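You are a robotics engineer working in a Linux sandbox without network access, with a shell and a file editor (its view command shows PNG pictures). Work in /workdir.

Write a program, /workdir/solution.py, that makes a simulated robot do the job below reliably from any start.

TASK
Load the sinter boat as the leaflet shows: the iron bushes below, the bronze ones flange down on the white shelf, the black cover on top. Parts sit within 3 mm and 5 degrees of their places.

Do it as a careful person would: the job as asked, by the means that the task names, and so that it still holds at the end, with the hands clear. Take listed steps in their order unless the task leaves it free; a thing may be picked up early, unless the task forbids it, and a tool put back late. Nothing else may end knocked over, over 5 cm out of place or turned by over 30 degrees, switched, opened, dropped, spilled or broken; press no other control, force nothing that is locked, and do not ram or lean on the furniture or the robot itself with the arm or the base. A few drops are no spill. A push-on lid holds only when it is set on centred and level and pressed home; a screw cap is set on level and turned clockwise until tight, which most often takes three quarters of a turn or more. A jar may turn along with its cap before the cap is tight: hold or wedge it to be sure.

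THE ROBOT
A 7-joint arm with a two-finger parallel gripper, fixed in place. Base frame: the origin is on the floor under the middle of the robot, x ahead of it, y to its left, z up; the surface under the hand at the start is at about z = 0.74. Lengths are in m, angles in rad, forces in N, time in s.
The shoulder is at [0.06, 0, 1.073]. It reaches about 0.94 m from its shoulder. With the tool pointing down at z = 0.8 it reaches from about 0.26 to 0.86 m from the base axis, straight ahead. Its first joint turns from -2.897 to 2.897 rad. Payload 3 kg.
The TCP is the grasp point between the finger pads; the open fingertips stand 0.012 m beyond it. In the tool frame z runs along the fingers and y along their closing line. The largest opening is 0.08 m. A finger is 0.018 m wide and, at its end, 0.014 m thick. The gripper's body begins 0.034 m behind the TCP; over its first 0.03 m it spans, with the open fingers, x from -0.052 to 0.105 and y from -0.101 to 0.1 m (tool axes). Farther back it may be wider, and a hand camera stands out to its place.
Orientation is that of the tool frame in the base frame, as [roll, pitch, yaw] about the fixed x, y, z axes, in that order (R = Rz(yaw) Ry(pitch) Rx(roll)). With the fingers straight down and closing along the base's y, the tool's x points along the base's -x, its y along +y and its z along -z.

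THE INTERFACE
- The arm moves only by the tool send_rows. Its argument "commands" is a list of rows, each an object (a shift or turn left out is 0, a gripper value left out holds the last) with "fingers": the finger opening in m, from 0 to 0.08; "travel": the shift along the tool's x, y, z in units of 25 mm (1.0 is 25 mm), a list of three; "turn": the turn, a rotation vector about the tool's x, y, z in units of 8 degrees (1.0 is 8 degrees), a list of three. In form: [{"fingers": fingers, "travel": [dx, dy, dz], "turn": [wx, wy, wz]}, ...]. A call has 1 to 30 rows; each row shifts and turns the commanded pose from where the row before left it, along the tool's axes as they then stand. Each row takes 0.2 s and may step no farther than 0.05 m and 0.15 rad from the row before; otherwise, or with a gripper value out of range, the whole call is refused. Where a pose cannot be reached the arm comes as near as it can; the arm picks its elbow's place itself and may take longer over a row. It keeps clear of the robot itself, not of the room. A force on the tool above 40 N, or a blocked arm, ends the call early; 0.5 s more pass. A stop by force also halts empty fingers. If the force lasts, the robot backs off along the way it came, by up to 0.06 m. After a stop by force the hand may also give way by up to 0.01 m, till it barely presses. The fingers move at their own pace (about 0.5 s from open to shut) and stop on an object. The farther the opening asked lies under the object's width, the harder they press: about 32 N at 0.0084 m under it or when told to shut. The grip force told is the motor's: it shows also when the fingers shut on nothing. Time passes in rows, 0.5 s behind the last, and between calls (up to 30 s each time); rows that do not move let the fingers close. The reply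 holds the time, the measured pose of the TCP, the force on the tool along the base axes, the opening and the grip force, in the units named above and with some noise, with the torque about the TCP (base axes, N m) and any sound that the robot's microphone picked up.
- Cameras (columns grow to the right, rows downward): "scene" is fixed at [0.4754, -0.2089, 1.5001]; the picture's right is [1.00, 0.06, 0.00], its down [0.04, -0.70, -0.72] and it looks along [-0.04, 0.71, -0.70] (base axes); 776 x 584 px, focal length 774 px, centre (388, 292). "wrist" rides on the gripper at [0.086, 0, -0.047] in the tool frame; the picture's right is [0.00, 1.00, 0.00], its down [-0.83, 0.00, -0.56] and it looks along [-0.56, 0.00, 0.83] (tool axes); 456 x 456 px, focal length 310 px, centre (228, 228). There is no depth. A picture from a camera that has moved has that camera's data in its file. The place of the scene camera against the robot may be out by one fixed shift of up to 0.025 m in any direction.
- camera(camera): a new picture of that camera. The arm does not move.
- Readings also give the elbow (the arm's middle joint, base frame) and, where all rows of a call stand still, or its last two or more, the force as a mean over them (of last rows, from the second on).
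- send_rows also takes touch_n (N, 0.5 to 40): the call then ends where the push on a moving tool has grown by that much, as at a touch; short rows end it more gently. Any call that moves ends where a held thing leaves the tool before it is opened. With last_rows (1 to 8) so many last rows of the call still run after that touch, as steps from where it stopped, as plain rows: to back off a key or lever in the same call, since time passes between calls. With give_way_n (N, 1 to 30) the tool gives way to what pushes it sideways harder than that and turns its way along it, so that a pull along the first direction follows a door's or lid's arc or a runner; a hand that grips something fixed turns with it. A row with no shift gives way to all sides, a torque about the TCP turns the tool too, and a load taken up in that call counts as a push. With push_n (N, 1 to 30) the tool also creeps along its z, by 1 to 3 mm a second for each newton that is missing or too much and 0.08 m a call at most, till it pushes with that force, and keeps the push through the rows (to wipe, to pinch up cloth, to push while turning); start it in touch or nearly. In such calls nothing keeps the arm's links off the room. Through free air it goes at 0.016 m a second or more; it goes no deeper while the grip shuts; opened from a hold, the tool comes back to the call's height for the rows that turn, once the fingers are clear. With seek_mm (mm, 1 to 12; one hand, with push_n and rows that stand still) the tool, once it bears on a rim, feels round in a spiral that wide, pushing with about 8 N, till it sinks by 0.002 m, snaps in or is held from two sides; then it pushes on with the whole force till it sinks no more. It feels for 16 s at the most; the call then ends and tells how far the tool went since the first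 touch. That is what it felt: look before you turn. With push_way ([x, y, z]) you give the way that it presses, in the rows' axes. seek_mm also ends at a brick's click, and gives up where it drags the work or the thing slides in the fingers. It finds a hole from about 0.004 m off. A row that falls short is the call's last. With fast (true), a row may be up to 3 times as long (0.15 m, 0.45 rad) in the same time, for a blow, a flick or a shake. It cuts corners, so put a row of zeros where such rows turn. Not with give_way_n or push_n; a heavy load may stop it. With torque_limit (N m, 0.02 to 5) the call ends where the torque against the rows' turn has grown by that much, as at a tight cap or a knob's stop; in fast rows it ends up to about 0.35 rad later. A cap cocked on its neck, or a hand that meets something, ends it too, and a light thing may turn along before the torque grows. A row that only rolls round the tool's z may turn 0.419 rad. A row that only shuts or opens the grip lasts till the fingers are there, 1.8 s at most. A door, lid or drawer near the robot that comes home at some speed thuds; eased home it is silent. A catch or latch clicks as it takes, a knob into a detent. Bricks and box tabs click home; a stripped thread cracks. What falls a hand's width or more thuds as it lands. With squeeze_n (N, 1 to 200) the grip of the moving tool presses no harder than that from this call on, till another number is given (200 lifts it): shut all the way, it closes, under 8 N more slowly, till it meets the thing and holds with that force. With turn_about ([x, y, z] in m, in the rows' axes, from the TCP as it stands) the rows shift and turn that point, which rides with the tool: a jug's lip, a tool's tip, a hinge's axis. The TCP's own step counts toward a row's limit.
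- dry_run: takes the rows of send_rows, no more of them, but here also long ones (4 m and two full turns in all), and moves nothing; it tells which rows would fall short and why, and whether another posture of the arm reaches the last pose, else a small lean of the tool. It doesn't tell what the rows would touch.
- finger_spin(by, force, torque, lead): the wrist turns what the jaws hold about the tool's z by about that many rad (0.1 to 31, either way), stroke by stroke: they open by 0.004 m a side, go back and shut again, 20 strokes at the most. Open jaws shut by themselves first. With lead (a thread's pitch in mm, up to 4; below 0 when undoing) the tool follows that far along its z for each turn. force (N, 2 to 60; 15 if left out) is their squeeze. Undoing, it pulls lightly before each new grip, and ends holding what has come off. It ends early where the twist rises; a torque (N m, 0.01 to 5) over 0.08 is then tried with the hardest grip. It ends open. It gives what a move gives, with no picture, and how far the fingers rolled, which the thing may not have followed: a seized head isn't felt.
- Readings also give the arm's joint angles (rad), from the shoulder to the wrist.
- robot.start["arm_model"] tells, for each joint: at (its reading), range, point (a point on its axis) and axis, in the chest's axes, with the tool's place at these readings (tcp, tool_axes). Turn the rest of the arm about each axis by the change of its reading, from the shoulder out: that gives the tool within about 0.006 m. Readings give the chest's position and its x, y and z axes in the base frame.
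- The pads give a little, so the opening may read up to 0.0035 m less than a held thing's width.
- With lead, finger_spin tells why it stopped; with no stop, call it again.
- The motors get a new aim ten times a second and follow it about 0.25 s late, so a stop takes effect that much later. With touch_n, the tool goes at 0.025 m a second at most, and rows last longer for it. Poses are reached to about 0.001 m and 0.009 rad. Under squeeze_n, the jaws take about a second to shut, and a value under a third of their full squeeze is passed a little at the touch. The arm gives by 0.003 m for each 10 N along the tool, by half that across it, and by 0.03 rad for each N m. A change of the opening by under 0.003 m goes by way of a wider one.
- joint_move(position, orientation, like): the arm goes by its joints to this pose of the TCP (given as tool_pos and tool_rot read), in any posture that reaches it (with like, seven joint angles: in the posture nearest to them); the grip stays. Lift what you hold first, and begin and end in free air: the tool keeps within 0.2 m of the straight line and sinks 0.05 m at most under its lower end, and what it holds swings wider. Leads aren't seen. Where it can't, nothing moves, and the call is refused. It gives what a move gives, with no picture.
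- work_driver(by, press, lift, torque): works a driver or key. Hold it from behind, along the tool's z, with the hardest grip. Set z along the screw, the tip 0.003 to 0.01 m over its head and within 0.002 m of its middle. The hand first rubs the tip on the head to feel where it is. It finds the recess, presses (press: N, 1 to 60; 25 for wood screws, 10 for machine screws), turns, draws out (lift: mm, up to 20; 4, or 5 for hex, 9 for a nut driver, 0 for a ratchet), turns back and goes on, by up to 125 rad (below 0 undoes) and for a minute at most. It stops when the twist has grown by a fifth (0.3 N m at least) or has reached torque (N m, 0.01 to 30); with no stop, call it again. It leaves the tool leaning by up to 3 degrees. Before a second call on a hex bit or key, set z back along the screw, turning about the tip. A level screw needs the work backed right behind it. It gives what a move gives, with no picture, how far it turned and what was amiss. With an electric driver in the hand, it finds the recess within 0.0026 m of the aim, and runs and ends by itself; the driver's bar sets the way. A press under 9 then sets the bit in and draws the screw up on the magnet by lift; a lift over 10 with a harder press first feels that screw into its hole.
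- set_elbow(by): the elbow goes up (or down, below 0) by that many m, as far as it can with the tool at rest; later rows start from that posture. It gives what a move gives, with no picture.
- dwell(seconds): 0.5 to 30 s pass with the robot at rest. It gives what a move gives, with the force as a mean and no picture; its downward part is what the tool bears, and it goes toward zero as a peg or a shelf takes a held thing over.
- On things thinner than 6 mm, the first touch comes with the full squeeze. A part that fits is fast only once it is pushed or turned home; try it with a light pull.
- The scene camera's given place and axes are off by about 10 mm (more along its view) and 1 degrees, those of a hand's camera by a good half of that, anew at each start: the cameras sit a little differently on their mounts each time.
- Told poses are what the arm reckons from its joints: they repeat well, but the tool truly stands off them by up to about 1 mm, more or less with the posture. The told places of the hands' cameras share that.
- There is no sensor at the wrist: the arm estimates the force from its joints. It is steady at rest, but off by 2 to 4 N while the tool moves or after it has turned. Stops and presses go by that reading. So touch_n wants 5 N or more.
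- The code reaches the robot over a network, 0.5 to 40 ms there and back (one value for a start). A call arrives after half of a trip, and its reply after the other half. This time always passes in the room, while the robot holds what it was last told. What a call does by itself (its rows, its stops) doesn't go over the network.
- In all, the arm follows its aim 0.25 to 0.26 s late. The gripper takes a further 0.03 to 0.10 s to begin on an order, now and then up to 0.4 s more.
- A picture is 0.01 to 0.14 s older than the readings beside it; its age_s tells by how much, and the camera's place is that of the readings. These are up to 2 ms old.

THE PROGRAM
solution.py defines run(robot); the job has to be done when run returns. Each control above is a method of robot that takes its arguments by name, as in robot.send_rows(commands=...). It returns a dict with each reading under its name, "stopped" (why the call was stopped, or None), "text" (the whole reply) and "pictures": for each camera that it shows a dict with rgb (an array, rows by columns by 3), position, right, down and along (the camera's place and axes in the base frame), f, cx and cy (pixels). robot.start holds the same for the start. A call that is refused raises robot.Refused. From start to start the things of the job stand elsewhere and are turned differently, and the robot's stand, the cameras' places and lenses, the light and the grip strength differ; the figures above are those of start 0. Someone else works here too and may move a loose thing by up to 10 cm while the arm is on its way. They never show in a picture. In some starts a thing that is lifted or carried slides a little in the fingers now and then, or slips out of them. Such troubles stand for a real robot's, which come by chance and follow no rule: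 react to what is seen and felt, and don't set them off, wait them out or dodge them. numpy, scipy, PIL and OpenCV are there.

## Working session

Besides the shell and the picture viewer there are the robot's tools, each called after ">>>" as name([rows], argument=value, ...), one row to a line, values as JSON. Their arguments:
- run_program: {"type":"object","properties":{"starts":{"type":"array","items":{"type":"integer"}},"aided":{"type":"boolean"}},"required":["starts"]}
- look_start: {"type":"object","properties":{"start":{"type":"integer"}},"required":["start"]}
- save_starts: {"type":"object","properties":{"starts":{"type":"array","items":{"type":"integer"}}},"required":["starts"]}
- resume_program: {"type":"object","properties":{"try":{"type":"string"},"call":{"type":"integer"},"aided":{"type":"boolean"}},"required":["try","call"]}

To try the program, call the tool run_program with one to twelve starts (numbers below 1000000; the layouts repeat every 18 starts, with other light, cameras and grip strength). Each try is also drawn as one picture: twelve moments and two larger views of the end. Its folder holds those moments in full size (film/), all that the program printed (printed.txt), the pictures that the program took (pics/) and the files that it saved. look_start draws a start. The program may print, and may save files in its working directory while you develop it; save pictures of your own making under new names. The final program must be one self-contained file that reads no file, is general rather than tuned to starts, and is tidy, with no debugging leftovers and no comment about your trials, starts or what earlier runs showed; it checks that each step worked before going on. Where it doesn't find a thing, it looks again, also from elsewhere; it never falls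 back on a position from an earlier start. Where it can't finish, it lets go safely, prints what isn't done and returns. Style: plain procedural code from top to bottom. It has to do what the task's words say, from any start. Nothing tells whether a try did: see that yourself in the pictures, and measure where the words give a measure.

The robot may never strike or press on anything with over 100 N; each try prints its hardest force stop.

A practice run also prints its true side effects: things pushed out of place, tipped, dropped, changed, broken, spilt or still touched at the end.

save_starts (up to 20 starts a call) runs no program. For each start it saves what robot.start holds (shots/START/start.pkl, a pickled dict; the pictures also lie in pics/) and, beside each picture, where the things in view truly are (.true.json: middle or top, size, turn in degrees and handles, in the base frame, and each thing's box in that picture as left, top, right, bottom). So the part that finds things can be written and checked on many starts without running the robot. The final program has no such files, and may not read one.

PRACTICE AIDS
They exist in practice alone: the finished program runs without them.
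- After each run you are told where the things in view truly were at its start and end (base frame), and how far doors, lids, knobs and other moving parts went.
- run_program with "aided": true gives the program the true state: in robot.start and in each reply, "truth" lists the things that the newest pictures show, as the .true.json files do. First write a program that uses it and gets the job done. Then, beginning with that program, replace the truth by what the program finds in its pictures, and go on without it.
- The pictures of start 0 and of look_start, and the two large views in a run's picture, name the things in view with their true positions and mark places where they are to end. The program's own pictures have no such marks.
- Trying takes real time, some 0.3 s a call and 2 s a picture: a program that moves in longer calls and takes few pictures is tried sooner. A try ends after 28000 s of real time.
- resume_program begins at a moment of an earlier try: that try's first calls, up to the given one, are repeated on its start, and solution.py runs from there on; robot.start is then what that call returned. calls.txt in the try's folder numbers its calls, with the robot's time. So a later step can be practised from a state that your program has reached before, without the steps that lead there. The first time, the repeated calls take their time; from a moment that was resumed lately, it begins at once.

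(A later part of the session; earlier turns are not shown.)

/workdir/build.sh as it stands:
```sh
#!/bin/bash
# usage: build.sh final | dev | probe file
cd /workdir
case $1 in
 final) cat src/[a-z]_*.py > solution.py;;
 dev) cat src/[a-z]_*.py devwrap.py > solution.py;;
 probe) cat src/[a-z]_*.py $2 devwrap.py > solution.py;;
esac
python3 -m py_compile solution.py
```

```bash
cd /workdir && ./build.sh final && rm -rf src_v7 && cp -r src src_v7 && wc -l solution.py && grep -n "open(\|pickle\|import " solution.py; python3 -m pyflakes solution.py 2>&1 | head
```

```text
1951 solution.py
7:import functools
8:import itertools
10:import cv2
11:import numpy as np
12:from scipy.optimize import least_squares
13:from scipy.spatial.transform import Rotation
python3.13: No module named pyflakes
```

>>> run_program(starts=[4000,4001,4002,4003,4004,4005,4006,4007,4008,4009,4010,4011])

```text
start 4000: the program ran to its end; ended at 512 s after 246 calls; force stops 0; side effects: none; picture: runs/046_start4000/film.png
truly, at the start (base frame, m): long iron bush middle [0.43, 0.118, 0.754], turned -27.0 degrees; flanged bronze bush middle [0.625, 0.14, 0.755], turned -98.0 degrees; long iron bush middle [0.635, 0.38, 0.76], turned -54.0 degrees; flanged bronze bush middle [0.7, 0.007, 0.751], turned 13.0 degrees; long iron bush middle [0.747, 0.277, 0.76], turned -156.0 degrees; flanged bronze bush middle [0.61, 0.311, 0.755], turned -144.0 degrees; ceramic prop middle [0.762, -0.04, 0.77], turned 85.0 degrees; ceramic prop middle [0.743, -0.081, 0.77], turned -70.0 degrees; ceramic prop middle [0.581, -0.279, 0.77], turned 80.0 degrees; ceramic prop middle [0.505, -0.439, 0.77], turned 152.0 degrees; ceramic shelf middle [0.448, -0.263, 0.75], turned 124.0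 degrees; graphite cover middle [0.745, -0.293, 0.758], turned -89.0 degrees; sinter boat base middle [0.6, -0.035, 0.76], turned -90.0 degrees; bush carrier tray middle [0.702, 0.27, 0.743], turned -1.0 degrees
truly, at the end (base frame, m): long iron bush middle [0.6, 0.011, 0.774], turned -45.0 degrees; flanged bronze bush middle [0.601, -0.083, 0.823], turned 85.0 degrees; long iron bush middle [0.601, -0.081, 0.774], turned -87.0 degrees; flanged bronze bush middle [0.601, -0.036, 0.823], turned -62.0 degrees; long iron bush middle [0.6, -0.036, 0.774], turned -177.0 degrees; flanged bronze bush middle [0.6, 0.01, 0.823], turned 126.0 degrees; ceramic prop middle [0.6, 0.052, 0.842], turned 164.0 degrees; ceramic prop middle [0.6, -0.124, 0.79], turned -4.0 degrees; ceramic prop middle [0.601, -0.124, 0.842], turned 108.0 degrees; ceramic prop middle [0.6, 0.053, 0.79], turned -163.0 degrees; ceramic shelf middle [0.601, -0.036, 0.814], turned 90.0 degrees; graphite cover middle [0.6, -0.036, 0.86], turned -90.0 degrees; sinter boat base middle [0.6, -0.035, 0.76], turned -90.0 degrees
Done: all twelve parts were seen at their places.

start 4001: the program ran to its end; ended at 493 s after 240 calls; force stops 0; side effects: none; picture: runs/046_start4001/film.png
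truly, at the start (base frame, m): long iron bush middle [0.812, -0.134, 0.754], turned 116.0 degrees; flanged bronze bush middle [0.65, 0.16, 0.755], turned 70.0 degrees; long iron bush middle [0.48, 0.133, 0.754], turned 124.0 degrees; flanged bronze bush middle [0.717, 0.107, 0.751], turned 140.0 degrees; long iron bush middle [0.767, 0.034, 0.754], turned -144.0 degrees; flanged bronze bush middle [0.803, 0.148, 0.751], turned -174.0 degrees; ceramic prop middle [0.541, 0.014, 0.77], turned 86.0 degrees; ceramic prop middle [0.754, -0.042, 0.77], turned 116.0 degrees; ceramic prop middle [0.547, -0.17, 0.77], turned 33.0 degrees; ceramic prop middle [0.496, -0.424, 0.77], turned -131.0 degrees; ceramic shelf middle [0.71, -0.308, 0.764], turned -101.0 degrees; graphite cover middle [0.799, -0.326, 0.758], turned -101.0 degrees
truly, at the end (base frame, m): long iron bush middle [0.651, -0.035, 0.774], turned -159.0 degrees; flanged bronze bush middle [0.651, -0.081, 0.823], turned -114.0 degrees; long iron bush middle [0.651, 0.011, 0.774], turned 106.0 degrees; flanged bronze bush middle [0.651, -0.036, 0.823], turned 146.0 degrees; long iron bush middle [0.651, -0.081, 0.774], turned -177.0 degrees; flanged bronze bush middle [0.651, 0.011, 0.823], turned -110.0 degrees; ceramic prop middle [0.65, 0.054, 0.79], turned 85.0 degrees; ceramic prop middle [0.651, -0.123, 0.842], turned 44.0 degrees; ceramic prop middle [0.651, -0.123, 0.79], turned 53.0 degrees; ceramic prop middle [0.651, 0.053, 0.842], turned -87.0 degrees; ceramic shelf middle [0.651, -0.035, 0.814], turned -90.0 degrees; graphite cover middle [0.651, -0.036, 0.86], turned -90.0 degrees
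Done: all twelve parts were seen at their places.

start 4002: the program ran to its end; ended at 523 s after 257 calls; force stops 0; side effects: none; picture: runs/046_start4002/film.png
truly, at the start (base frame, m): long iron bush middle [0.734, 0.072, 0.754], turned -61.0 degrees; flanged bronze bush middle [0.731, -0.01, 0.751], turned 107.0 degrees; long iron bush middle [0.5, 0.034, 0.754], turned -80.0 degrees; flanged bronze bush middle [0.771, -0.081, 0.751], turned -143.0 degrees; long iron bush middle [0.532, 0.382, 0.76], turned -92.0 degrees; flanged bronze bush middle [0.603, 0.232, 0.757], turned 73.0 degrees; ceramic prop middle [0.496, 0.084, 0.77], turned -116.0 degrees; ceramic prop middle [0.677, 0.064, 0.77], turned 146.0 degrees; ceramic prop middle [0.471, -0.075, 0.77], turned -60.0 degrees; ceramic prop middle [0.792, -0.197, 0.77], turned -106.0 degrees; ceramic shelf middle [0.631, -0.307, 0.764], turned -117.0 degrees; graphite cover middle [0.711, -0.347, 0.758], turned -117.0 degrees; sinter boat base middle [0.6, -0.035, 0.76], turned -90.0 degrees; bush carrier tray middle [0.571, 0.286, 0.743], turned 17.0 degrees
truly, at the end (base frame, m): long iron bush middle [0.6, -0.034, 0.774], turned -112.0 degrees; flanged bronze bush middle [0.601, 0.01, 0.823], turned 63.0 degrees; long iron bush middle [0.601, -0.081, 0.774], turned -130.0 degrees; flanged bronze bush middle [0.601, -0.081, 0.823], turned -62.0 degrees; long iron bush middle [0.601, 0.011, 0.774], turned -131.0 degrees; flanged bronze bush middle [0.601, -0.035, 0.823], turned 50.0 degrees; ceramic prop middle [0.601, 0.054, 0.79], turned -126.0 degrees; ceramic prop middle [0.601, -0.123, 0.842], turned 50.0 degrees; ceramic prop middle [0.601, -0.123, 0.79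], turned -50.0 degrees; ceramic prop middle [0.601, 0.054, 0.842], turned -15.0 degrees; ceramic shelf middle [0.601, -0.035, 0.814], turned -90.0 degrees; graphite cover middle [0.601, -0.035, 0.86], turned -90.0 degrees; sinter boat base middle [0.6, -0.035, 0.76], turned -90.0 degrees; bush carrier tray middle [0.571, 0.286, 0.743], turned 17.0 degrees
Trouble: a move stopped: stopped in row 7: the held thing left the tool; the commanded pose is now the measured one
Done: all twelve parts were seen at their places.

start 4003: the program ran to its end; ended at 725 s after 312 calls; force stops 0; side effects: none; picture: runs/046_start4003/film.png
truly, at the start (base frame, m): long iron bush middle [0.75, 0.032, 0.752], turned 84.0 degrees; flanged bronze bush middle [0.765, 0.3, 0.751], turned -82.0 degrees; long iron bush middle [0.451, 0.098, 0.754], turned -179.0 degrees; flanged bronze bush middle [0.831, 0.1, 0.751], turned -174.0 degrees; long iron bush middle [0.742, -0.02, 0.754], turned -120.0 degrees; ceramic prop middle [0.712, -0.083, 0.77], turned -130.0 degrees; ceramic prop middle [0.419, -0.253, 0.77], turned -14.0 degrees; ceramic prop middle [0.679, -0.587, 0.77], turned -131.0 degrees; ceramic prop middle [0.727, -0.196, 0.77], turned 126.0 degrees; ceramic shelf middle [0.543, -0.436, 0.76], turned 156.0 degrees; graphite cover middle [0.714, -0.411, 0.758], turned -105.0 degrees; sinter boat base middle [0.6, -0.135, 0.76], turned -90.0 degrees
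truly, at the end (base frame, m): long iron bush middle [0.601, -0.181, 0.774], turned 15.0 degrees; flanged bronze bush middle [0.601, -0.089, 0.823], turned -105.0 degrees; long iron bush middle [0.601, -0.135, 0.774], turned 167.0 degrees; flanged bronze bush middle [0.601, -0.182, 0.823], turned -61.0 degrees; long iron bush middle [0.601, -0.089, 0.774], turned -74.0 degrees; flanged bronze bush middle [0.601, -0.135, 0.823], turned 55.0 degrees; ceramic prop middle [0.601, -0.223, 0.79], turned -138.0 degrees; ceramic prop middle [0.601, -0.047, 0.842], turned 22.0 degrees; ceramic prop middle [0.601, -0.223, 0.842], turned 3.0 degrees; ceramic prop middle [0.601, -0.047, 0.79], turned 143.0 degrees; ceramic shelf middle [0.601, -0.135, 0.814], turned 90.0 degrees; graphite cover middle [0.602, -0.134, 0.86], turned -90.0 degrees; sinter boat base middle [0.6, -0.135, 0.76], turned -90.0 degrees
Trouble: a move stopped: fell short
Trouble: a move stopped: fell short
Trouble: a move stopped: fell short
Trouble: a move stopped: fell short
Trouble: a move stopped: fell short
Done: all twelve parts were seen at their places.

start 4004: the program ran to its end; ended at 569 s after 259 calls; force stops 0; side effects: none; picture: runs/046_start4004/film.png
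truly, at the start (base frame, m): long iron bush middle [0.597, 0.102, 0.754], turned -31.0 degrees; flanged bronze bush middle [0.467, 0.043, 0.751], turned -78.0 degrees; long iron bush middle [0.618, 0.34, 0.76], turned 91.0 degrees; flanged bronze bush middle [0.795, 0.116, 0.751], turned -33.0 degrees; long iron bush middle [0.79, -0.034, 0.754], turned -40.0 degrees; flanged bronze bush middle [0.713, 0.273, 0.755], turned 64.0 degrees; ceramic prop middle [0.744, 0.102, 0.77], turned -13.0 degrees; ceramic prop middle [0.791, -0.468, 0.77], turned 101.0 degrees; ceramic prop middle [0.652, -0.411, 0.77], turned 44.0 degrees; ceramic prop middle [0.436, -0.359, 0.77], turned 9.0 degrees; ceramic shelf middle [0.721, -0.33, 0.764], turned -92.0 degrees; graphite cover middle [0.811, -0.332, 0.758], turned -92.0 degrees; bush carrier tray middle [0.618, 0.25, 0.743], turned -6.0 degrees
truly, at the end (base frame, m): long iron bush middle [0.65, -0.081, 0.774], turned 89.0 degrees; flanged bronze bush middle [0.65, -0.036, 0.823], turned -84.0 degrees; long iron bush middle [0.65, 0.011, 0.774], turned 60.0 degrees; flanged bronze bush middle [0.649, -0.082, 0.823], turned 34.0 degrees; long iron bush middle [0.65, -0.035, 0.774], turned 8.0 degrees; flanged bronze bush middle [0.65, 0.01, 0.823], turned -21.0 degrees; ceramic prop middle [0.649, 0.053, 0.79], turned -21.0 degrees; ceramic prop middle [0.65, -0.124, 0.842], turned 59.0 degrees; ceramic prop middle [0.65, -0.123, 0.79], turned 94.0 degrees; ceramic prop middle [0.65, 0.053, 0.842], turned 54.0 degrees; ceramic shelf middle [0.65, -0.036, 0.814], turned -90.0 degrees; graphite cover middle [0.651, -0.035, 0.86], turned -90.0 degrees; bush carrier tray middle [0.618, 0.25, 0.743], turned -6.0 degrees
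Done: all twelve parts were seen at their places.

start 4005: the program ran to its end; ended at 545 s after 252 calls; force stops 0; side effects: none; picture: runs/046_start4005/film.png
truly, at the start (base frame, m): long iron bush middle [0.586, 0.22, 0.754], turned -176.0 degrees; flanged bronze bush middle [0.796, -0.01, 0.751], turned 21.0 degrees; long iron bush middle [0.763, 0.108, 0.754], turned 106.0 degrees; flanged bronze bush middle [0.513, 0.298, 0.751], turned -96.0 degrees; long iron bush middle [0.725, 0.198, 0.76], turned 39.0 degrees; flanged bronze bush middle [0.856, 0.275, 0.751], turned -98.0 degrees; ceramic prop middle [0.798, -0.064, 0.77], turned 143.0 degrees; ceramic prop middle [0.528, 0.041, 0.77], turned -96.0 degrees; ceramic prop middle [0.49, -0.183, 0.77], turned -71.0 degrees; ceramic prop middle [0.703, -0.163, 0.77], turned -94.0 degrees; ceramic shelf middle [0.531, -0.399, 0.75], turned 161.0 degrees; graphite cover middle [0.791, -0.254, 0.758], turned -86.0 degrees; sinter boat base middle [0.65, 0.015, 0.76], turned -90.0 degrees; bush carrier tray middle [0.685, 0.295, 0.743], turned 0.0 degrees
truly, at the end (base frame, m): long iron bush middle [0.65, 0.062, 0.774], turned 162.0 degrees; flanged bronze bush middle [0.651, 0.061, 0.823], turned -39.0 degrees; long iron bush middle [0.651, -0.031, 0.774], turned 157.0 degrees; flanged bronze bush middle [0.651, 0.014, 0.823], turned -130.0 degrees; long iron bush middle [0.65, 0.015, 0.774], turned 13.0 degrees; flanged bronze bush middle [0.652, -0.032, 0.823], turned -177.0 degrees; ceramic prop middle [0.651, -0.073, 0.842], turned -152.0 degrees; ceramic prop middle [0.651, 0.103, 0.79], turned -101.0 degrees; ceramic prop middle [0.651, 0.102, 0.842], turned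 -49.0 degrees; ceramic prop middle [0.651, -0.073, 0.79], turned -79.0 degrees; ceramic shelf middle [0.651, 0.014, 0.814], turned -90.0 degrees; graphite cover middle [0.652, 0.014, 0.86], turned -90.0 degrees; sinter boat base middle [0.65, 0.015, 0.76], turned -90.0 degrees; bush carrier tray middle [0.685, 0.295, 0.743], turned 0.0 degrees
Trouble: the iron is not where it was
Done: all twelve parts were seen at their places.

start 4006: the program ran to its end; ended at 481 s after 237 calls; force stops 0; side effects: none; picture: runs/046_start4006/film.png
truly, at the start (base frame, m): long iron bush middle [0.75, -0.107, 0.754], turned 69.0 degrees; flanged bronze bush middle [0.441, 0.136, 0.751], turned 26.0 degrees; long iron bush middle [0.781, 0.316, 0.754], turned 51.0 degrees; flanged bronze bush middle [0.719, -0.019, 0.751], turned 6.0 degrees; long iron bush middle [0.756, 0.094, 0.754], turned -169.0 degrees; flanged bronze bush middle [0.449, 0.199, 0.751], turned 74.0 degrees; ceramic prop middle [0.698, -0.101, 0.77], turned -60.0 degrees; ceramic prop middle [0.382, -0.021, 0.77], turned -127.0 degrees; ceramic prop middle [0.429, -0.234, 0.77], turned 48.0 degrees; ceramic prop middle [0.476, -0.287, 0.77], turned 33.0 degrees; ceramic shelf middle [0.553, -0.326, 0.75], turned -93.0 degrees; graphite cover middle [0.712, -0.305, 0.758], turned -81.0 degrees; bush carrier tray middle [0.635, 0.245, 0.743], turned 0.0 degrees; sinter boat base middle [0.6, -0.035, 0.76], turned -90.0 degrees
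truly, at the end (base frame, m): long iron bush middle [0.601, -0.035, 0.774], turned 136.0 degrees; flanged bronze bush middle [0.601, -0.035, 0.823], turned 7.0 degrees; long iron bush middle [0.601, -0.081, 0.774], turned 27.0 degrees; flanged bronze bush middle [0.601, -0.08, 0.823], turned -51.0 degrees; long iron bush middle [0.601, 0.011, 0.774], turned -87.0 degrees; flanged bronze bush middle [0.601, 0.011, 0.823], turned 47.0 degrees; ceramic prop middle [0.601, 0.053, 0.79], turned -51.0 degrees; ceramic prop middle [0.601, -0.123, 0.79], turned -124.0 degrees; ceramic prop middle [0.601, -0.123, 0.842], turned 80.0 degrees; ceramic prop middle [0.601, 0.053, 0.842], turned 52.0 degrees; ceramic shelf middle [0.601, -0.034, 0.814], turned -90.0 degrees; graphite cover middle [0.601, -0.035, 0.86], turned -90.0 degrees; bush carrier tray middle [0.635, 0.245, 0.743], turned 0.0 degrees; sinter boat base middle [0.6, -0.035, 0.76], turned -90.0 degrees
Done: all twelve parts were seen at their places.

start 4007: the program ran to its end; ended at 582 s after 260 calls; force stops 0; side effects: none; picture: runs/046_start4007/film.png
truly, at the start (base frame, m): long iron bush middle [0.746, 0.055, 0.754], turned -164.0 degrees; flanged bronze bush middle [0.746, -0.205, 0.751], turned 7.0 degrees; long iron bush middle [0.643, 0.044, 0.76], turned -54.0 degrees; flanged bronze bush middle [0.819, 0.148, 0.751], turned 146.0 degrees; long iron bush middle [0.663, -0.054, 0.76], turned -130.0 degrees; flanged bronze bush middle [0.507, -0.128, 0.751], turned -87.0 degrees; ceramic prop middle [0.725, -0.379, 0.77], turned 21.0 degrees; ceramic prop middle [0.444, -0.233, 0.77], turned -176.0 degrees; ceramic prop middle [0.697, -0.321, 0.77],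 turned 106.0 degrees; ceramic prop middle [0.449, -0.377, 0.77], turned -165.0 degrees; ceramic shelf middle [0.523, -0.63, 0.758], turned 144.0 degrees; graphite cover middle [0.612, -0.508, 0.758], turned -66.0 degrees; bush carrier tray middle [0.635, 0.045, 0.743], turned 0.0 degrees; sinter boat base middle [0.6, -0.235, 0.76], turned -90.0 degrees
truly, at the end (base frame, m): long iron bush middle [0.601, -0.282, 0.774], turned -168.0 degrees; flanged bronze bush middle [0.602, -0.283, 0.823], turned 70.0 degrees; long iron bush middle [0.601, -0.235, 0.774], turned -58.0 degrees; flanged bronze bush middle [0.602, -0.236, 0.823], turned 135.0 degrees; long iron bush middle [0.601, -0.19, 0.774], turned -126.0 degrees; flanged bronze bush middle [0.602, -0.191, 0.823], turned -12.0 degrees; ceramic prop middle [0.601, -0.324, 0.842], turned 21.0 degrees; ceramic prop middle [0.601, -0.324, 0.79], turned -145.0 degrees; ceramic prop middle [0.601, -0.148, 0.79], turned 133.0 degrees; ceramic prop middle [0.602, -0.148, 0.842], turned -121.0 degrees; ceramic shelf middle [0.602, -0.237, 0.814], turned -90.0 degrees; graphite cover middle [0.602, -0.236, 0.86], turned -90.0 degrees; bush carrier tray middle [0.635, 0.045, 0.743], turned 0.0 degrees; sinter boat base middle [0.6, -0.235, 0.76], turned -90.0 degrees
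Done: all twelve parts were seen at their places.

start 4008: the program ran to its end; ended at 483 s after 237 calls; force stops 0; side effects: none; picture: runs/046_start4008/film.png
truly, at the start (base frame, m): long iron bush middle [0.787, 0.091, 0.754], turned -10.0 degrees; flanged bronze bush middle [0.752, -0.095, 0.751], turned -93.0 degrees; long iron bush middle [0.837, 0.002, 0.754], turned 40.0 degrees; flanged bronze bush middle [0.725, 0.356, 0.757], turned 160.0 degrees; long iron bush middle [0.835, 0.213, 0.754], turned -134.0 degrees; flanged bronze bush middle [0.46, 0.259, 0.751], turned -144.0 degrees; ceramic prop middle [0.534, -0.082, 0.77], turned -107.0 degrees; ceramic prop middle [0.833, -0.221, 0.77], turned -17.0 degrees; ceramic prop middle [0.503, -0.288, 0.77], turned 108.0 degrees; ceramic prop middle [0.583, -0.363, 0.77], turned -172.0 degrees; ceramic shelf middle [0.674, -0.295, 0.764], turned -90.0 degrees; graphite cover middle [0.764, -0.296, 0.758], turned -90.0 degrees; sinter boat base middle [0.65, -0.035, 0.76], turned -90.0 degrees
truly, at the end (base frame, m): long iron bush middle [0.65, -0.034, 0.774], turned 43.0 degrees; flanged bronze bush middle [0.65, 0.011, 0.823], turned -160.0 degrees; long iron bush middle [0.65, -0.08, 0.774], turned 131.0 degrees; flanged bronze bush middle [0.651, -0.081, 0.823], turned 132.0 degrees; long iron bush middle [0.651, 0.012, 0.774], turned 136.0 degrees; flanged bronze bush middle [0.65, -0.035, 0.823], turned -177.0 degrees; ceramic prop middle [0.65, 0.054, 0.79], turned -97.0 degrees; ceramic prop middle [0.65, -0.123, 0.842], turned 59.0 degrees; ceramic prop middle [0.65, 0.054, 0.842], turned 141.0 degrees; ceramic prop middle [0.65, -0.122, 0.79], turned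 -151.0 degrees; ceramic shelf middle [0.65, -0.035, 0.814], turned -90.0 degrees; graphite cover middle [0.651, -0.034, 0.86], turned -90.0 degrees; sinter boat base middle [0.65, -0.034, 0.76], turned -90.0 degrees
Done: all twelve parts were seen at their places.

start 4009: the program ran to its end; ended at 635 s after 288 calls; force stops 0; side effects: none; picture: runs/046_start4009/film.png
truly, at the start (base frame, m): long iron bush middle [0.82, -0.042, 0.754], turned -137.0 degrees; flanged bronze bush middle [0.675, 0.335, 0.757], turned 86.0 degrees; long iron bush middle [0.473, 0.117, 0.754], turned -158.0 degrees; flanged bronze bush middle [0.85, 0.406, 0.751], turned 46.0 degrees; long iron bush middle [0.8, 0.077, 0.754], turned -131.0 degrees; flanged bronze bush middle [0.503, 0.176, 0.751], turned -106.0 degrees; ceramic prop middle [0.528, 0.017, 0.77], turned 112.0 degrees; ceramic prop middle [0.55, -0.197, 0.77], turned -5.0 degrees; ceramic prop middle [0.605, -0.212, 0.77], turned -62.0 degrees; ceramic prop middle [0.478, 0.011, 0.77], turned 142.0 degrees; ceramic shelf middle [0.561, -0.38, 0.75], turned 123.0 degrees; graphite cover middle [0.797, -0.216, 0.758], turned -90.0 degrees
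truly, at the end (base frame, m): long iron bush middle [0.65, -0.031, 0.774], turned -44.0 degrees; flanged bronze bush middle [0.651, 0.061, 0.823], turned 61.0 degrees; long iron bush middle [0.651, 0.015, 0.774], turned -173.0 degrees; flanged bronze bush middle [0.651, -0.031, 0.823], turned -74.0 degrees; long iron bush middle [0.651, 0.061, 0.774], turned -62.0 degrees; flanged bronze bush middle [0.651, 0.014, 0.823], turned -131.0 degrees; ceramic prop middle [0.651, 0.103, 0.79], turned 155.0 degrees; ceramic prop middle [0.651, 0.103, 0.842], turned 16.0 degrees; ceramic prop middle [0.651, -0.073, 0.79], turned -11.0 degrees; ceramic prop middle [0.651, -0.073, 0.842], turned -145.0 degrees; ceramic shelf middle [0.651, 0.014, 0.814], turned 90.0 degrees; graphite cover middle [0.652, 0.015, 0.86], turned -90.0 degrees
Trouble: the bronze is not where it was
Trouble: a move stopped: stopped in row 10: the held thing left the tool; the commanded pose is now the measured one
Done: all twelve parts were seen at their places.

start 4010: the program ran to its end; ended at 491 s after 236 calls; force stops 0; side effects: none; picture: runs/046_start4010/film.png
truly, at the start (base frame, m): long iron bush middle [0.461, 0.433, 0.754], turned 171.0 degrees; flanged bronze bush middle [0.463, 0.127, 0.751], turned -1.0 degrees; long iron bush middle [0.804, 0.396, 0.76], turned 113.0 degrees; flanged bronze bush middle [0.781, -0.015, 0.751], turned -24.0 degrees; long iron bush middle [0.716, 0.36, 0.76], turned -74.0 degrees; flanged bronze bush middle [0.833, 0.249, 0.751], turned 151.0 degrees; ceramic prop middle [0.495, -0.331, 0.77], turned 71.0 degrees; ceramic prop middle [0.532, 0.095, 0.77], turned 151.0 degrees; ceramic prop middle [0.806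, -0.119, 0.77], turned 125.0 degrees; ceramic prop middle [0.537, -0.062, 0.77], turned 102.0 degrees; ceramic shelf middle [0.614, -0.268, 0.764], turned -70.0 degrees; graphite cover middle [0.698, -0.237, 0.758], turned -70.0 degrees; plate rest middle [0.656, -0.252, 0.747], turned -70.0 degrees; sinter boat base middle [0.65, 0.065, 0.76], turned -90.0 degrees
truly, at the end (base frame, m): long iron bush middle [0.65, 0.111, 0.774], turned 124.0 degrees; flanged bronze bush middle [0.651, 0.064, 0.823], turned -18.0 degrees; long iron bush middle [0.65, 0.02, 0.774], turned 161.0 degrees; flanged bronze bush middle [0.65, 0.11, 0.823], turned -68.0 degrees; long iron bush middle [0.65, 0.066, 0.774], turned -103.0 degrees; flanged bronze bush middle [0.65, 0.018, 0.823], turned -137.0 degrees; ceramic prop middle [0.651, 0.153, 0.842], turned 108.0 degrees; ceramic prop middle [0.65, -0.023, 0.79], turned 141.0 degrees; ceramic prop middle [0.65, -0.022, 0.842], turned 179.0 degrees; ceramic prop middle [0.65, 0.153, 0.79], turned 110.0 degrees; ceramic shelf middle [0.651, 0.065, 0.814], turned -90.0 degrees; graphite cover middle [0.651, 0.065, 0.86], turned -91.0 degrees; plate rest middle [0.655, -0.253, 0.747], turned -70.0 degrees; sinter boat base middle [0.65, 0.065, 0.76], turned -90.0 degrees
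Done: all twelve parts were seen at their places.

start 4011: the program ran to its end; ended at 685 s after 275 calls; force stops 0; side effects: none; picture: runs/046_start4011/film.png
truly, at the start (base frame, m): long iron bush middle [0.373, 0.15, 0.754], turned -5.0 degrees; flanged bronze bush middle [0.572, 0.233, 0.757], turned 147.0 degrees; long iron bush middle [0.566, 0.412, 0.754], turned 139.0 degrees; flanged bronze bush middle [0.8, 0.249, 0.751], turned 9.0 degrees; long iron bush middle [0.691, 0.221, 0.76], turned 109.0 degrees; flanged bronze bush middle [0.719, -0.032, 0.751], turned 31.0 degrees; ceramic prop middle [0.481, -0.393, 0.77], turned -90.0 degrees; ceramic prop middle [0.656, -0.218, 0.77], turned 169.0 degrees; ceramic prop middle [0.52, -0.415, 0.77], turned -177.0 degrees; ceramic prop middle [0.907, -0.288, 0.77], turned 50.0 degrees; ceramic shelf middle [0.49, -0.007, 0.75], turned -92.0 degrees; graphite cover middle [0.728, -0.318, 0.758], turned -89.0 degrees; bush carrier tray middle [0.631, 0.239, 0.743], turned -2.0 degrees; sinter boat base middle [0.6, -0.035, 0.76], turned -90.0 degrees
truly, at the end (base frame, m): long iron bush middle [0.601, -0.035, 0.774], turned -31.0 degrees; flanged bronze bush middle [0.601, -0.036, 0.823], turned 123.0 degrees; flanged bronze bush middle [0.6, -0.083, 0.823], turned 111.0 degrees; long iron bush middle [0.601, 0.011, 0.774], turned 90.0 degrees; flanged bronze bush middle [0.6, 0.011, 0.823], turned -26.0 degrees; ceramic prop middle [0.601, -0.123, 0.79], turned -2.0 degrees; ceramic prop middle [0.601, 0.053, 0.79], turned -171.0 degrees; ceramic prop middle [0.601, 0.053, 0.842], turned -135.0 degrees; ceramic prop middle [0.601, -0.123, 0.842], turned -40.0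 degrees; ceramic shelf middle [0.6, -0.036, 0.814], turned -90.0 degrees; graphite cover middle [0.602, -0.035, 0.86], turned -90.0 degrees; bush carrier tray middle [0.631, 0.239, 0.743], turned -2.0 degrees; sinter boat base middle [0.6, -0.035, 0.76], turned -90.0 degrees
Done: all twelve parts were seen at their places.
```

```bash
cd /workdir && ls runs/046_start4003 runs/046_start4003/film; ls runs/046_start4003/pics | wc -l; head -c 600 runs/046_start4003/calls.txt; echo; grep -n -i "short\|stop" runs/046_start4003/calls.txt | head -30
```

```text
runs/046_start4003:
calls.txt
film
film.png
pics
printed.txt
solution.py

runs/046_start4003/film:
00_0s.png
01_22s.png
02_53s.png
03_97s.png
04_155s.png
05_200s.png
06_249s.png
07_309s.png
08_391s.png
09_490s.png
10_616s.png
11_725s.png
188
1 6.1 s send_rows
2 6.1 s camera
3 8.7 s send_rows
4 8.7 s camera
5 11.3 s send_rows
6 11.3 s camera
7 13.9 s send_rows
8 13.9 s camera
9 16.5 s send_rows
10 16.5 s camera
11 19.1 s send_rows
12 19.1 s camera
13 22.3 s send_rows
14 22.3 s camera
15 24.9 s send_rows
16 24.9 s camera
17 27.5 s send_rows
18 27.5 s camera
19 30.1 s send_rows
20 30.1 s camera
21 32.7 s send_rows
22 32.7 s camera
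23 35.4 s send_rows
24 35.4 s camera
25 38.0 s send_rows
26 38.0 s camera
27 52.6 s send_rows
28 52.6 s camera
29 57.4 s send_rows
30 57.4 s camera
31 60.2 s send_rows
32 60.2 s camera
33 65.4 s send_rows
3
```

View /workdir/runs/046_start4011/film.png

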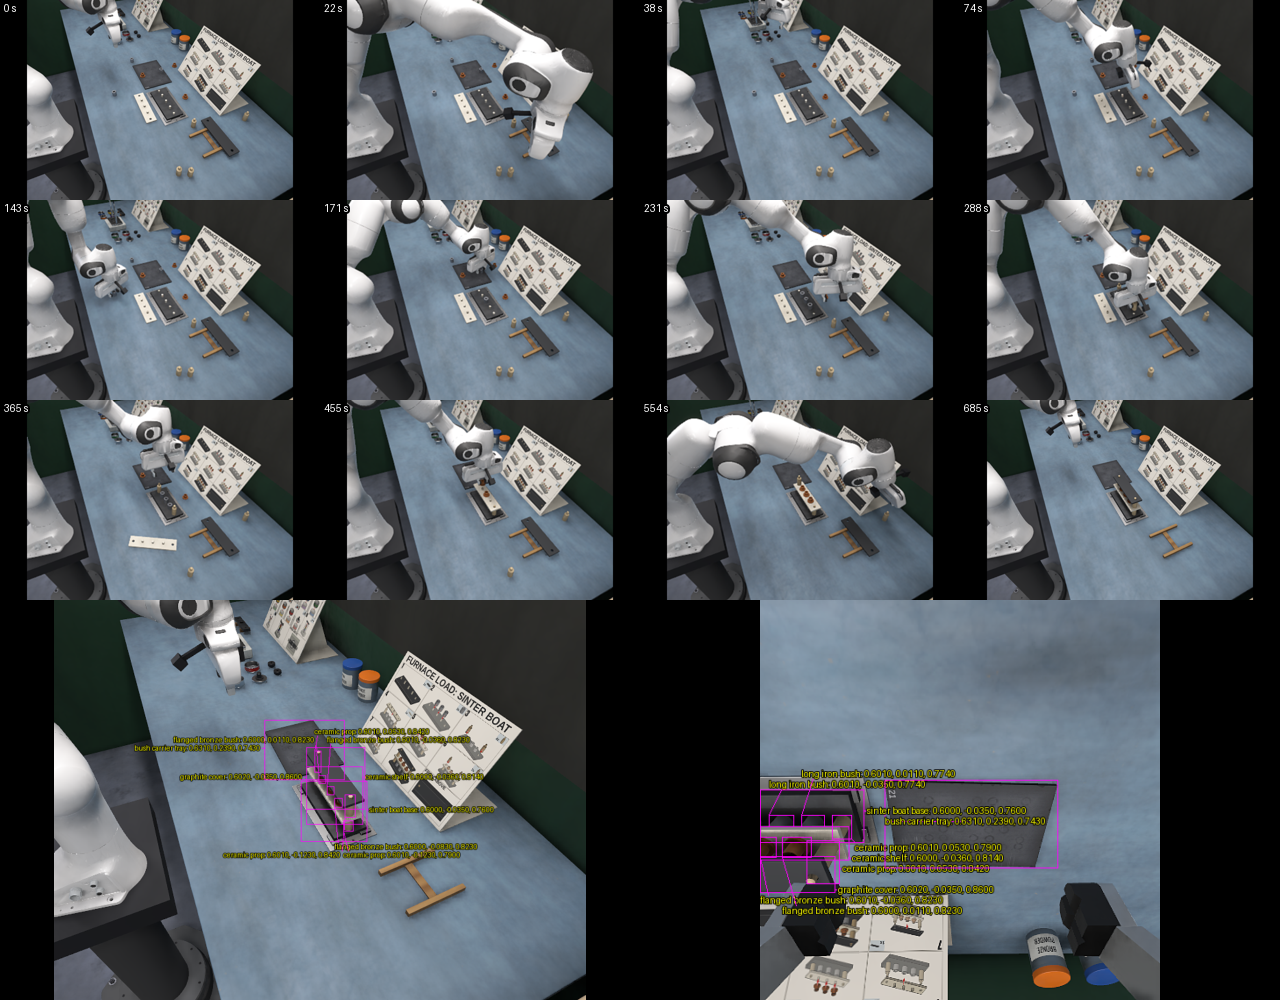

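View /workdir/runs/046_start4003/film.png

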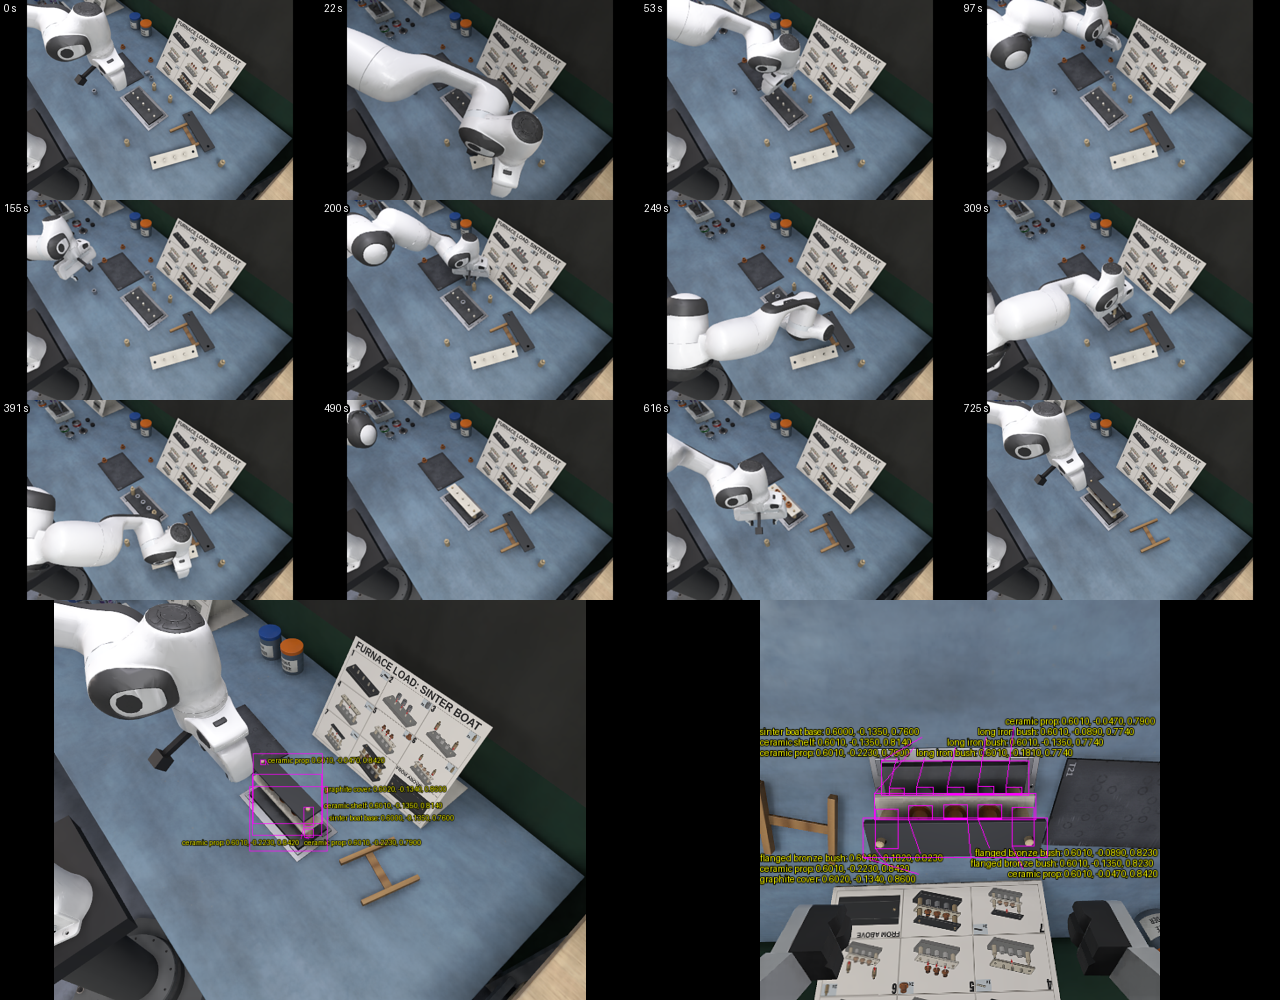

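```bash
cd /workdir && cat runs/046_start4003/printed.txt | cut -c1-200; awk '{printf "%s:%s:%s ", $1,$2,substr($4,1,1)}' runs/046_start4003/calls.txt | fold -w 200; ls runs/046_start4003/pics | head -8
```

```text
Trouble: a move stopped: fell short
Trouble: a move stopped: fell short
Trouble: a move stopped: fell short
Trouble: a move stopped: fell short
Trouble: a move stopped: fell short
Done: all twelve parts were seen at their places.
1:6.1:s 2:6.1:c 3:8.7:s 4:8.7:c 5:11.3:s 6:11.3:c 7:13.9:s 8:13.9:c 9:16.5:s 10:16.5:c 11:19.1:s 12:19.1:c 13:22.3:s 14:22.3:c 15:24.9:s 16:24.9:c 17:27.5:s 18:27.5:c 19:30.1:s 20:30.1:c 21:32.7:s 22:
32.7:c 23:35.4:s 24:35.4:c 25:38.0:s 26:38.0:c 27:52.6:s 28:52.6:c 29:57.4:s 30:57.4:c 31:60.2:s 32:60.2:c 33:65.4:s 34:65.4:c 35:68.2:s 36:68.3:c 37:73.3:s 38:73.3:c 39:97.2:s 40:97.2:c 41:103.3:s 42
:103.3:c 43:106.7:s 44:106.7:c 45:109.5:s 46:109.5:c 47:142.4:s 48:142.5:c 49:145.3:s 50:145.3:c 51:155.3:s 52:155.3:c 53:158.2:s 54:158.3:c 55:160.7:s 56:165.8:s 57:167.0:s 58:171.8:s 59:171.8:c 60:1
72.8:s 61:173.8:s 62:176.6:s 63:177.7:s 64:178.8:s 65:178.9:c 66:185.6:s 67:185.7:c 68:188.4:s 69:188.5:c 70:192.1:s 71:192.1:c 72:195.3:s 73:200.2:s 74:201.4:s 75:205.4:s 76:205.4:c 77:206.5:s 78:207
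.4:s 79:210.0:s 80:211.2:s 81:212.3:s 82:212.3:c 83:219.7:s 84:219.7:c 85:222.3:s 86:222.3:c 87:227.1:s 88:227.2:c 89:230.8:s 90:235.9:s 91:237.0:s 92:243.9:s 93:247.1:s 94:247.1:c 95:248.1:s 96:249.0
:s 97:251.8:s 98:252.9:s 99:254.0:s 100:254.1:c 101:262.9:s 102:265.4:s 103:265.4:c 104:268.7:s 105:268.7:c 106:271.2:s 107:276.3:s 108:277.4:s 109:281.4:s 110:281.5:c 111:282.5:s 112:283.4:s 113:285.
8:s 114:286.9:s 115:288.1:s 116:288.1:c 117:292.6:s 118:292.7:c 119:295.8:s 120:295.9:c 121:298.6:s 122:303.5:s 123:304.6:s 124:308.8:s 125:308.8:c 126:309.8:s 127:310.8:s 128:313.1:s 129:314.3:s 130:
315.4:s 131:315.4:c 132:319.6:s 133:319.7:c 134:322.7:s 135:322.7:c 136:325.5:s 137:325.6:c 138:348.1:s 139:348.1:c 140:351.0:s 141:351.0:c 142:370.1:s 143:370.2:c 144:386.4:s 145:391.3:s 146:392.9:s 
147:396.1:s 148:399.6:s 149:400.7:s 150:401.8:s 151:408.5:s 152:408.5:c 153:411.5:s 154:411.5:c 155:414.3:s 156:414.3:c 157:420.8:s 158:420.9:c 159:427.6:s 160:429.3:s 161:429.4:c 162:432.1:s 163:437.
0:s 164:438.2:s 165:444.9:s 166:444.9:c 167:445.9:s 168:446.8:s 169:449.6:s 170:450.5:s 171:451.6:s 172:451.6:c 173:454.9:s 174:454.9:c 175:457.8:s 176:459.0:s 177:463.3:j 178:468.0:s 179:468.9:s 180:
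469.6:s 181:470.8:s 182:473.3:s 183:474.5:j 184:477.4:s 185:478.3:s 186:479.0:s 187:480.4:s 188:481.4:s 189:482.1:s 190:483.3:s 191:485.8:s 192:486.6:j 193:489.7:s 194:490.6:s 195:491.4:s 196:492.3:s 
197:494.8:s 198:495.8:j 199:498.8:s 200:499.7:s 201:500.4:s 202:501.5:s 203:504.0:s 204:504.8:j 205:508.5:s 206:508.5:c 207:511.5:s 208:511.6:c 209:514.8:s 210:514.8:c 211:520.9:s 212:521.0:c 213:524.
2:s 214:524.3:c 215:526.9:s 216:531.8:s 217:532.9:s 218:539.1:s 219:539.1:c 220:540.1:s 221:541.1:s 222:543.7:s 223:544.8:s 224:545.9:s 225:546.0:c 226:551.9:s 227:552.0:c 228:555.3:s 229:555.3:c 230:
557.9:s 231:562.8:s 232:563.9:s 233:570.6:s 234:570.6:c 235:571.6:s 236:572.6:s 237:575.2:s 238:576.1:s 239:577.2:s 240:577.2:c 241:583.8:s 242:583.8:c 243:587.0:s 244:587.1:c 245:590.1:s 246:595.1:s 
247:596.2:s 248:603.1:s 249:604.2:s 250:604.3:c 251:605.3:s 252:606.2:s 253:608.8:s 254:609.9:s 255:611.0:s 256:611.1:c 257:615.6:s 258:615.6:c 259:618.9:s 260:619.0:c 261:621.5:s 262:626.6:s 263:627.
7:s 264:633.1:s 265:633.1:c 266:634.1:s 267:635.0:s 268:637.3:s 269:638.4:s 270:639.5:s 271:639.6:c 272:646.0:s 273:646.0:c 274:649.3:s 275:649.3:c 276:656.7:s 277:657.5:s 278:662.6:s 279:663.8:s 280:
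670.5:s 281:671.8:s 282:671.8:c 283:672.8:s 284:673.8:s 285:676.0:s 286:677.1:s 287:678.2:s 288:678.2:c 289:682.9:s 290:682.9:c 291:686.0:s 292:686.0:c 293:688.8:s 294:688.8:c 295:692.1:s 296:692.1:c 
297:695.5:s 298:695.5:c 299:697.8:s 300:703.0:s 301:704.1:s 302:709.7:s 303:709.8:c 304:710.8:s 305:711.7:s 306:714.6:s 307:715.5:s 308:716.6:s 309:716.7:c 310:719.7:s 311:719.7:c 312:724.6:s 000_scene.json
000_scene.png
000_wrist.json
000_wrist.png
003_wrist.json
003_wrist.png
005_wrist.json
005_wrist.png
```

```bash
cd /workdir && ./build.sh dev && cat t55.py
```

```text
from dev import *
L,N=rawlog(sys.argv[1]); a,b=int(sys.argv[2]),int(sys.argv[3])
for i,(n,k,r) in enumerate(L):
    if a<=i<=b and n!='camera': print(i,n,len(k.get('commands',[])) or '',{x:y for x,y in k.items() if x in('touch_n','push_n')} or '',r['tool_pos'],np.round(r['tool_rot'],2),r['grip_width'],np.round(r['joint angles'],2),(r['stopped'] or '')[:40])
```

>>> run_program(starts=[4003], aided=true)

```text
start 4003: the program ran to its end; ended at 706 s after 308 calls; force stops 0; side effects: none; picture: runs/047_start4003/film.png
truly, at the start (base frame, m): long iron bush middle [0.75, 0.032, 0.752], turned 84.0 degrees; flanged bronze bush middle [0.765, 0.3, 0.751], turned -82.0 degrees; long iron bush middle [0.451, 0.098, 0.754], turned -179.0 degrees; flanged bronze bush middle [0.831, 0.1, 0.751], turned -174.0 degrees; long iron bush middle [0.742, -0.02, 0.754], turned -120.0 degrees; ceramic prop middle [0.712, -0.083, 0.77], turned -130.0 degrees; ceramic prop middle [0.419, -0.253, 0.77], turned -14.0 degrees; ceramic prop middle [0.679, -0.587, 0.77], turned -131.0 degrees; ceramic prop middle [0.727, -0.196, 0.77], turned 126.0 degrees; ceramic shelf middle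 [0.543, -0.436, 0.76], turned 156.0 degrees; graphite cover middle [0.714, -0.411, 0.758], turned -105.0 degrees; sinter boat base middle [0.6, -0.135, 0.76], turned -90.0 degrees
truly, at the end (base frame, m): long iron bush middle [0.601, -0.181, 0.774], turned 15.0 degrees; flanged bronze bush middle [0.602, -0.136, 0.823], turned -105.0 degrees; long iron bush middle [0.601, -0.135, 0.774], turned 166.0 degrees; flanged bronze bush middle [0.602, -0.181, 0.823], turned -62.0 degrees; long iron bush middle [0.601, -0.089, 0.774], turned -74.0 degrees; flanged bronze bush middle [0.602, -0.089, 0.823], turned 55.0 degrees; ceramic prop middle [0.601, -0.223, 0.79], turned -138.0 degrees; ceramic prop middle [0.602, -0.047, 0.842], turned 21.0 degrees; ceramic prop middle [0.601, -0.222, 0.842], turned -178.0 degrees; ceramic prop middle [0.601, -0.047, 0.79], turned 144.0 degrees; ceramic shelf middle [0.602, -0.136, 0.814], turned -90.0 degrees; graphite cover middle [0.602, -0.135, 0.86], turned -90.0 degrees; sinter boat base middle [0.6, -0.135, 0.76], turned -90.0 degrees
TROUBLE 175 a move stopped: fell short
TROUBLE 178 a move stopped: fell short
TROUBLE 184 a move stopped: fell short
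TROUBLE 190 a move stopped: fell short
TROUBLE 196 a move stopped: fell short
Done: all twelve parts were seen at their places.
clock 706 real 536 cpu 148 calls 309
```

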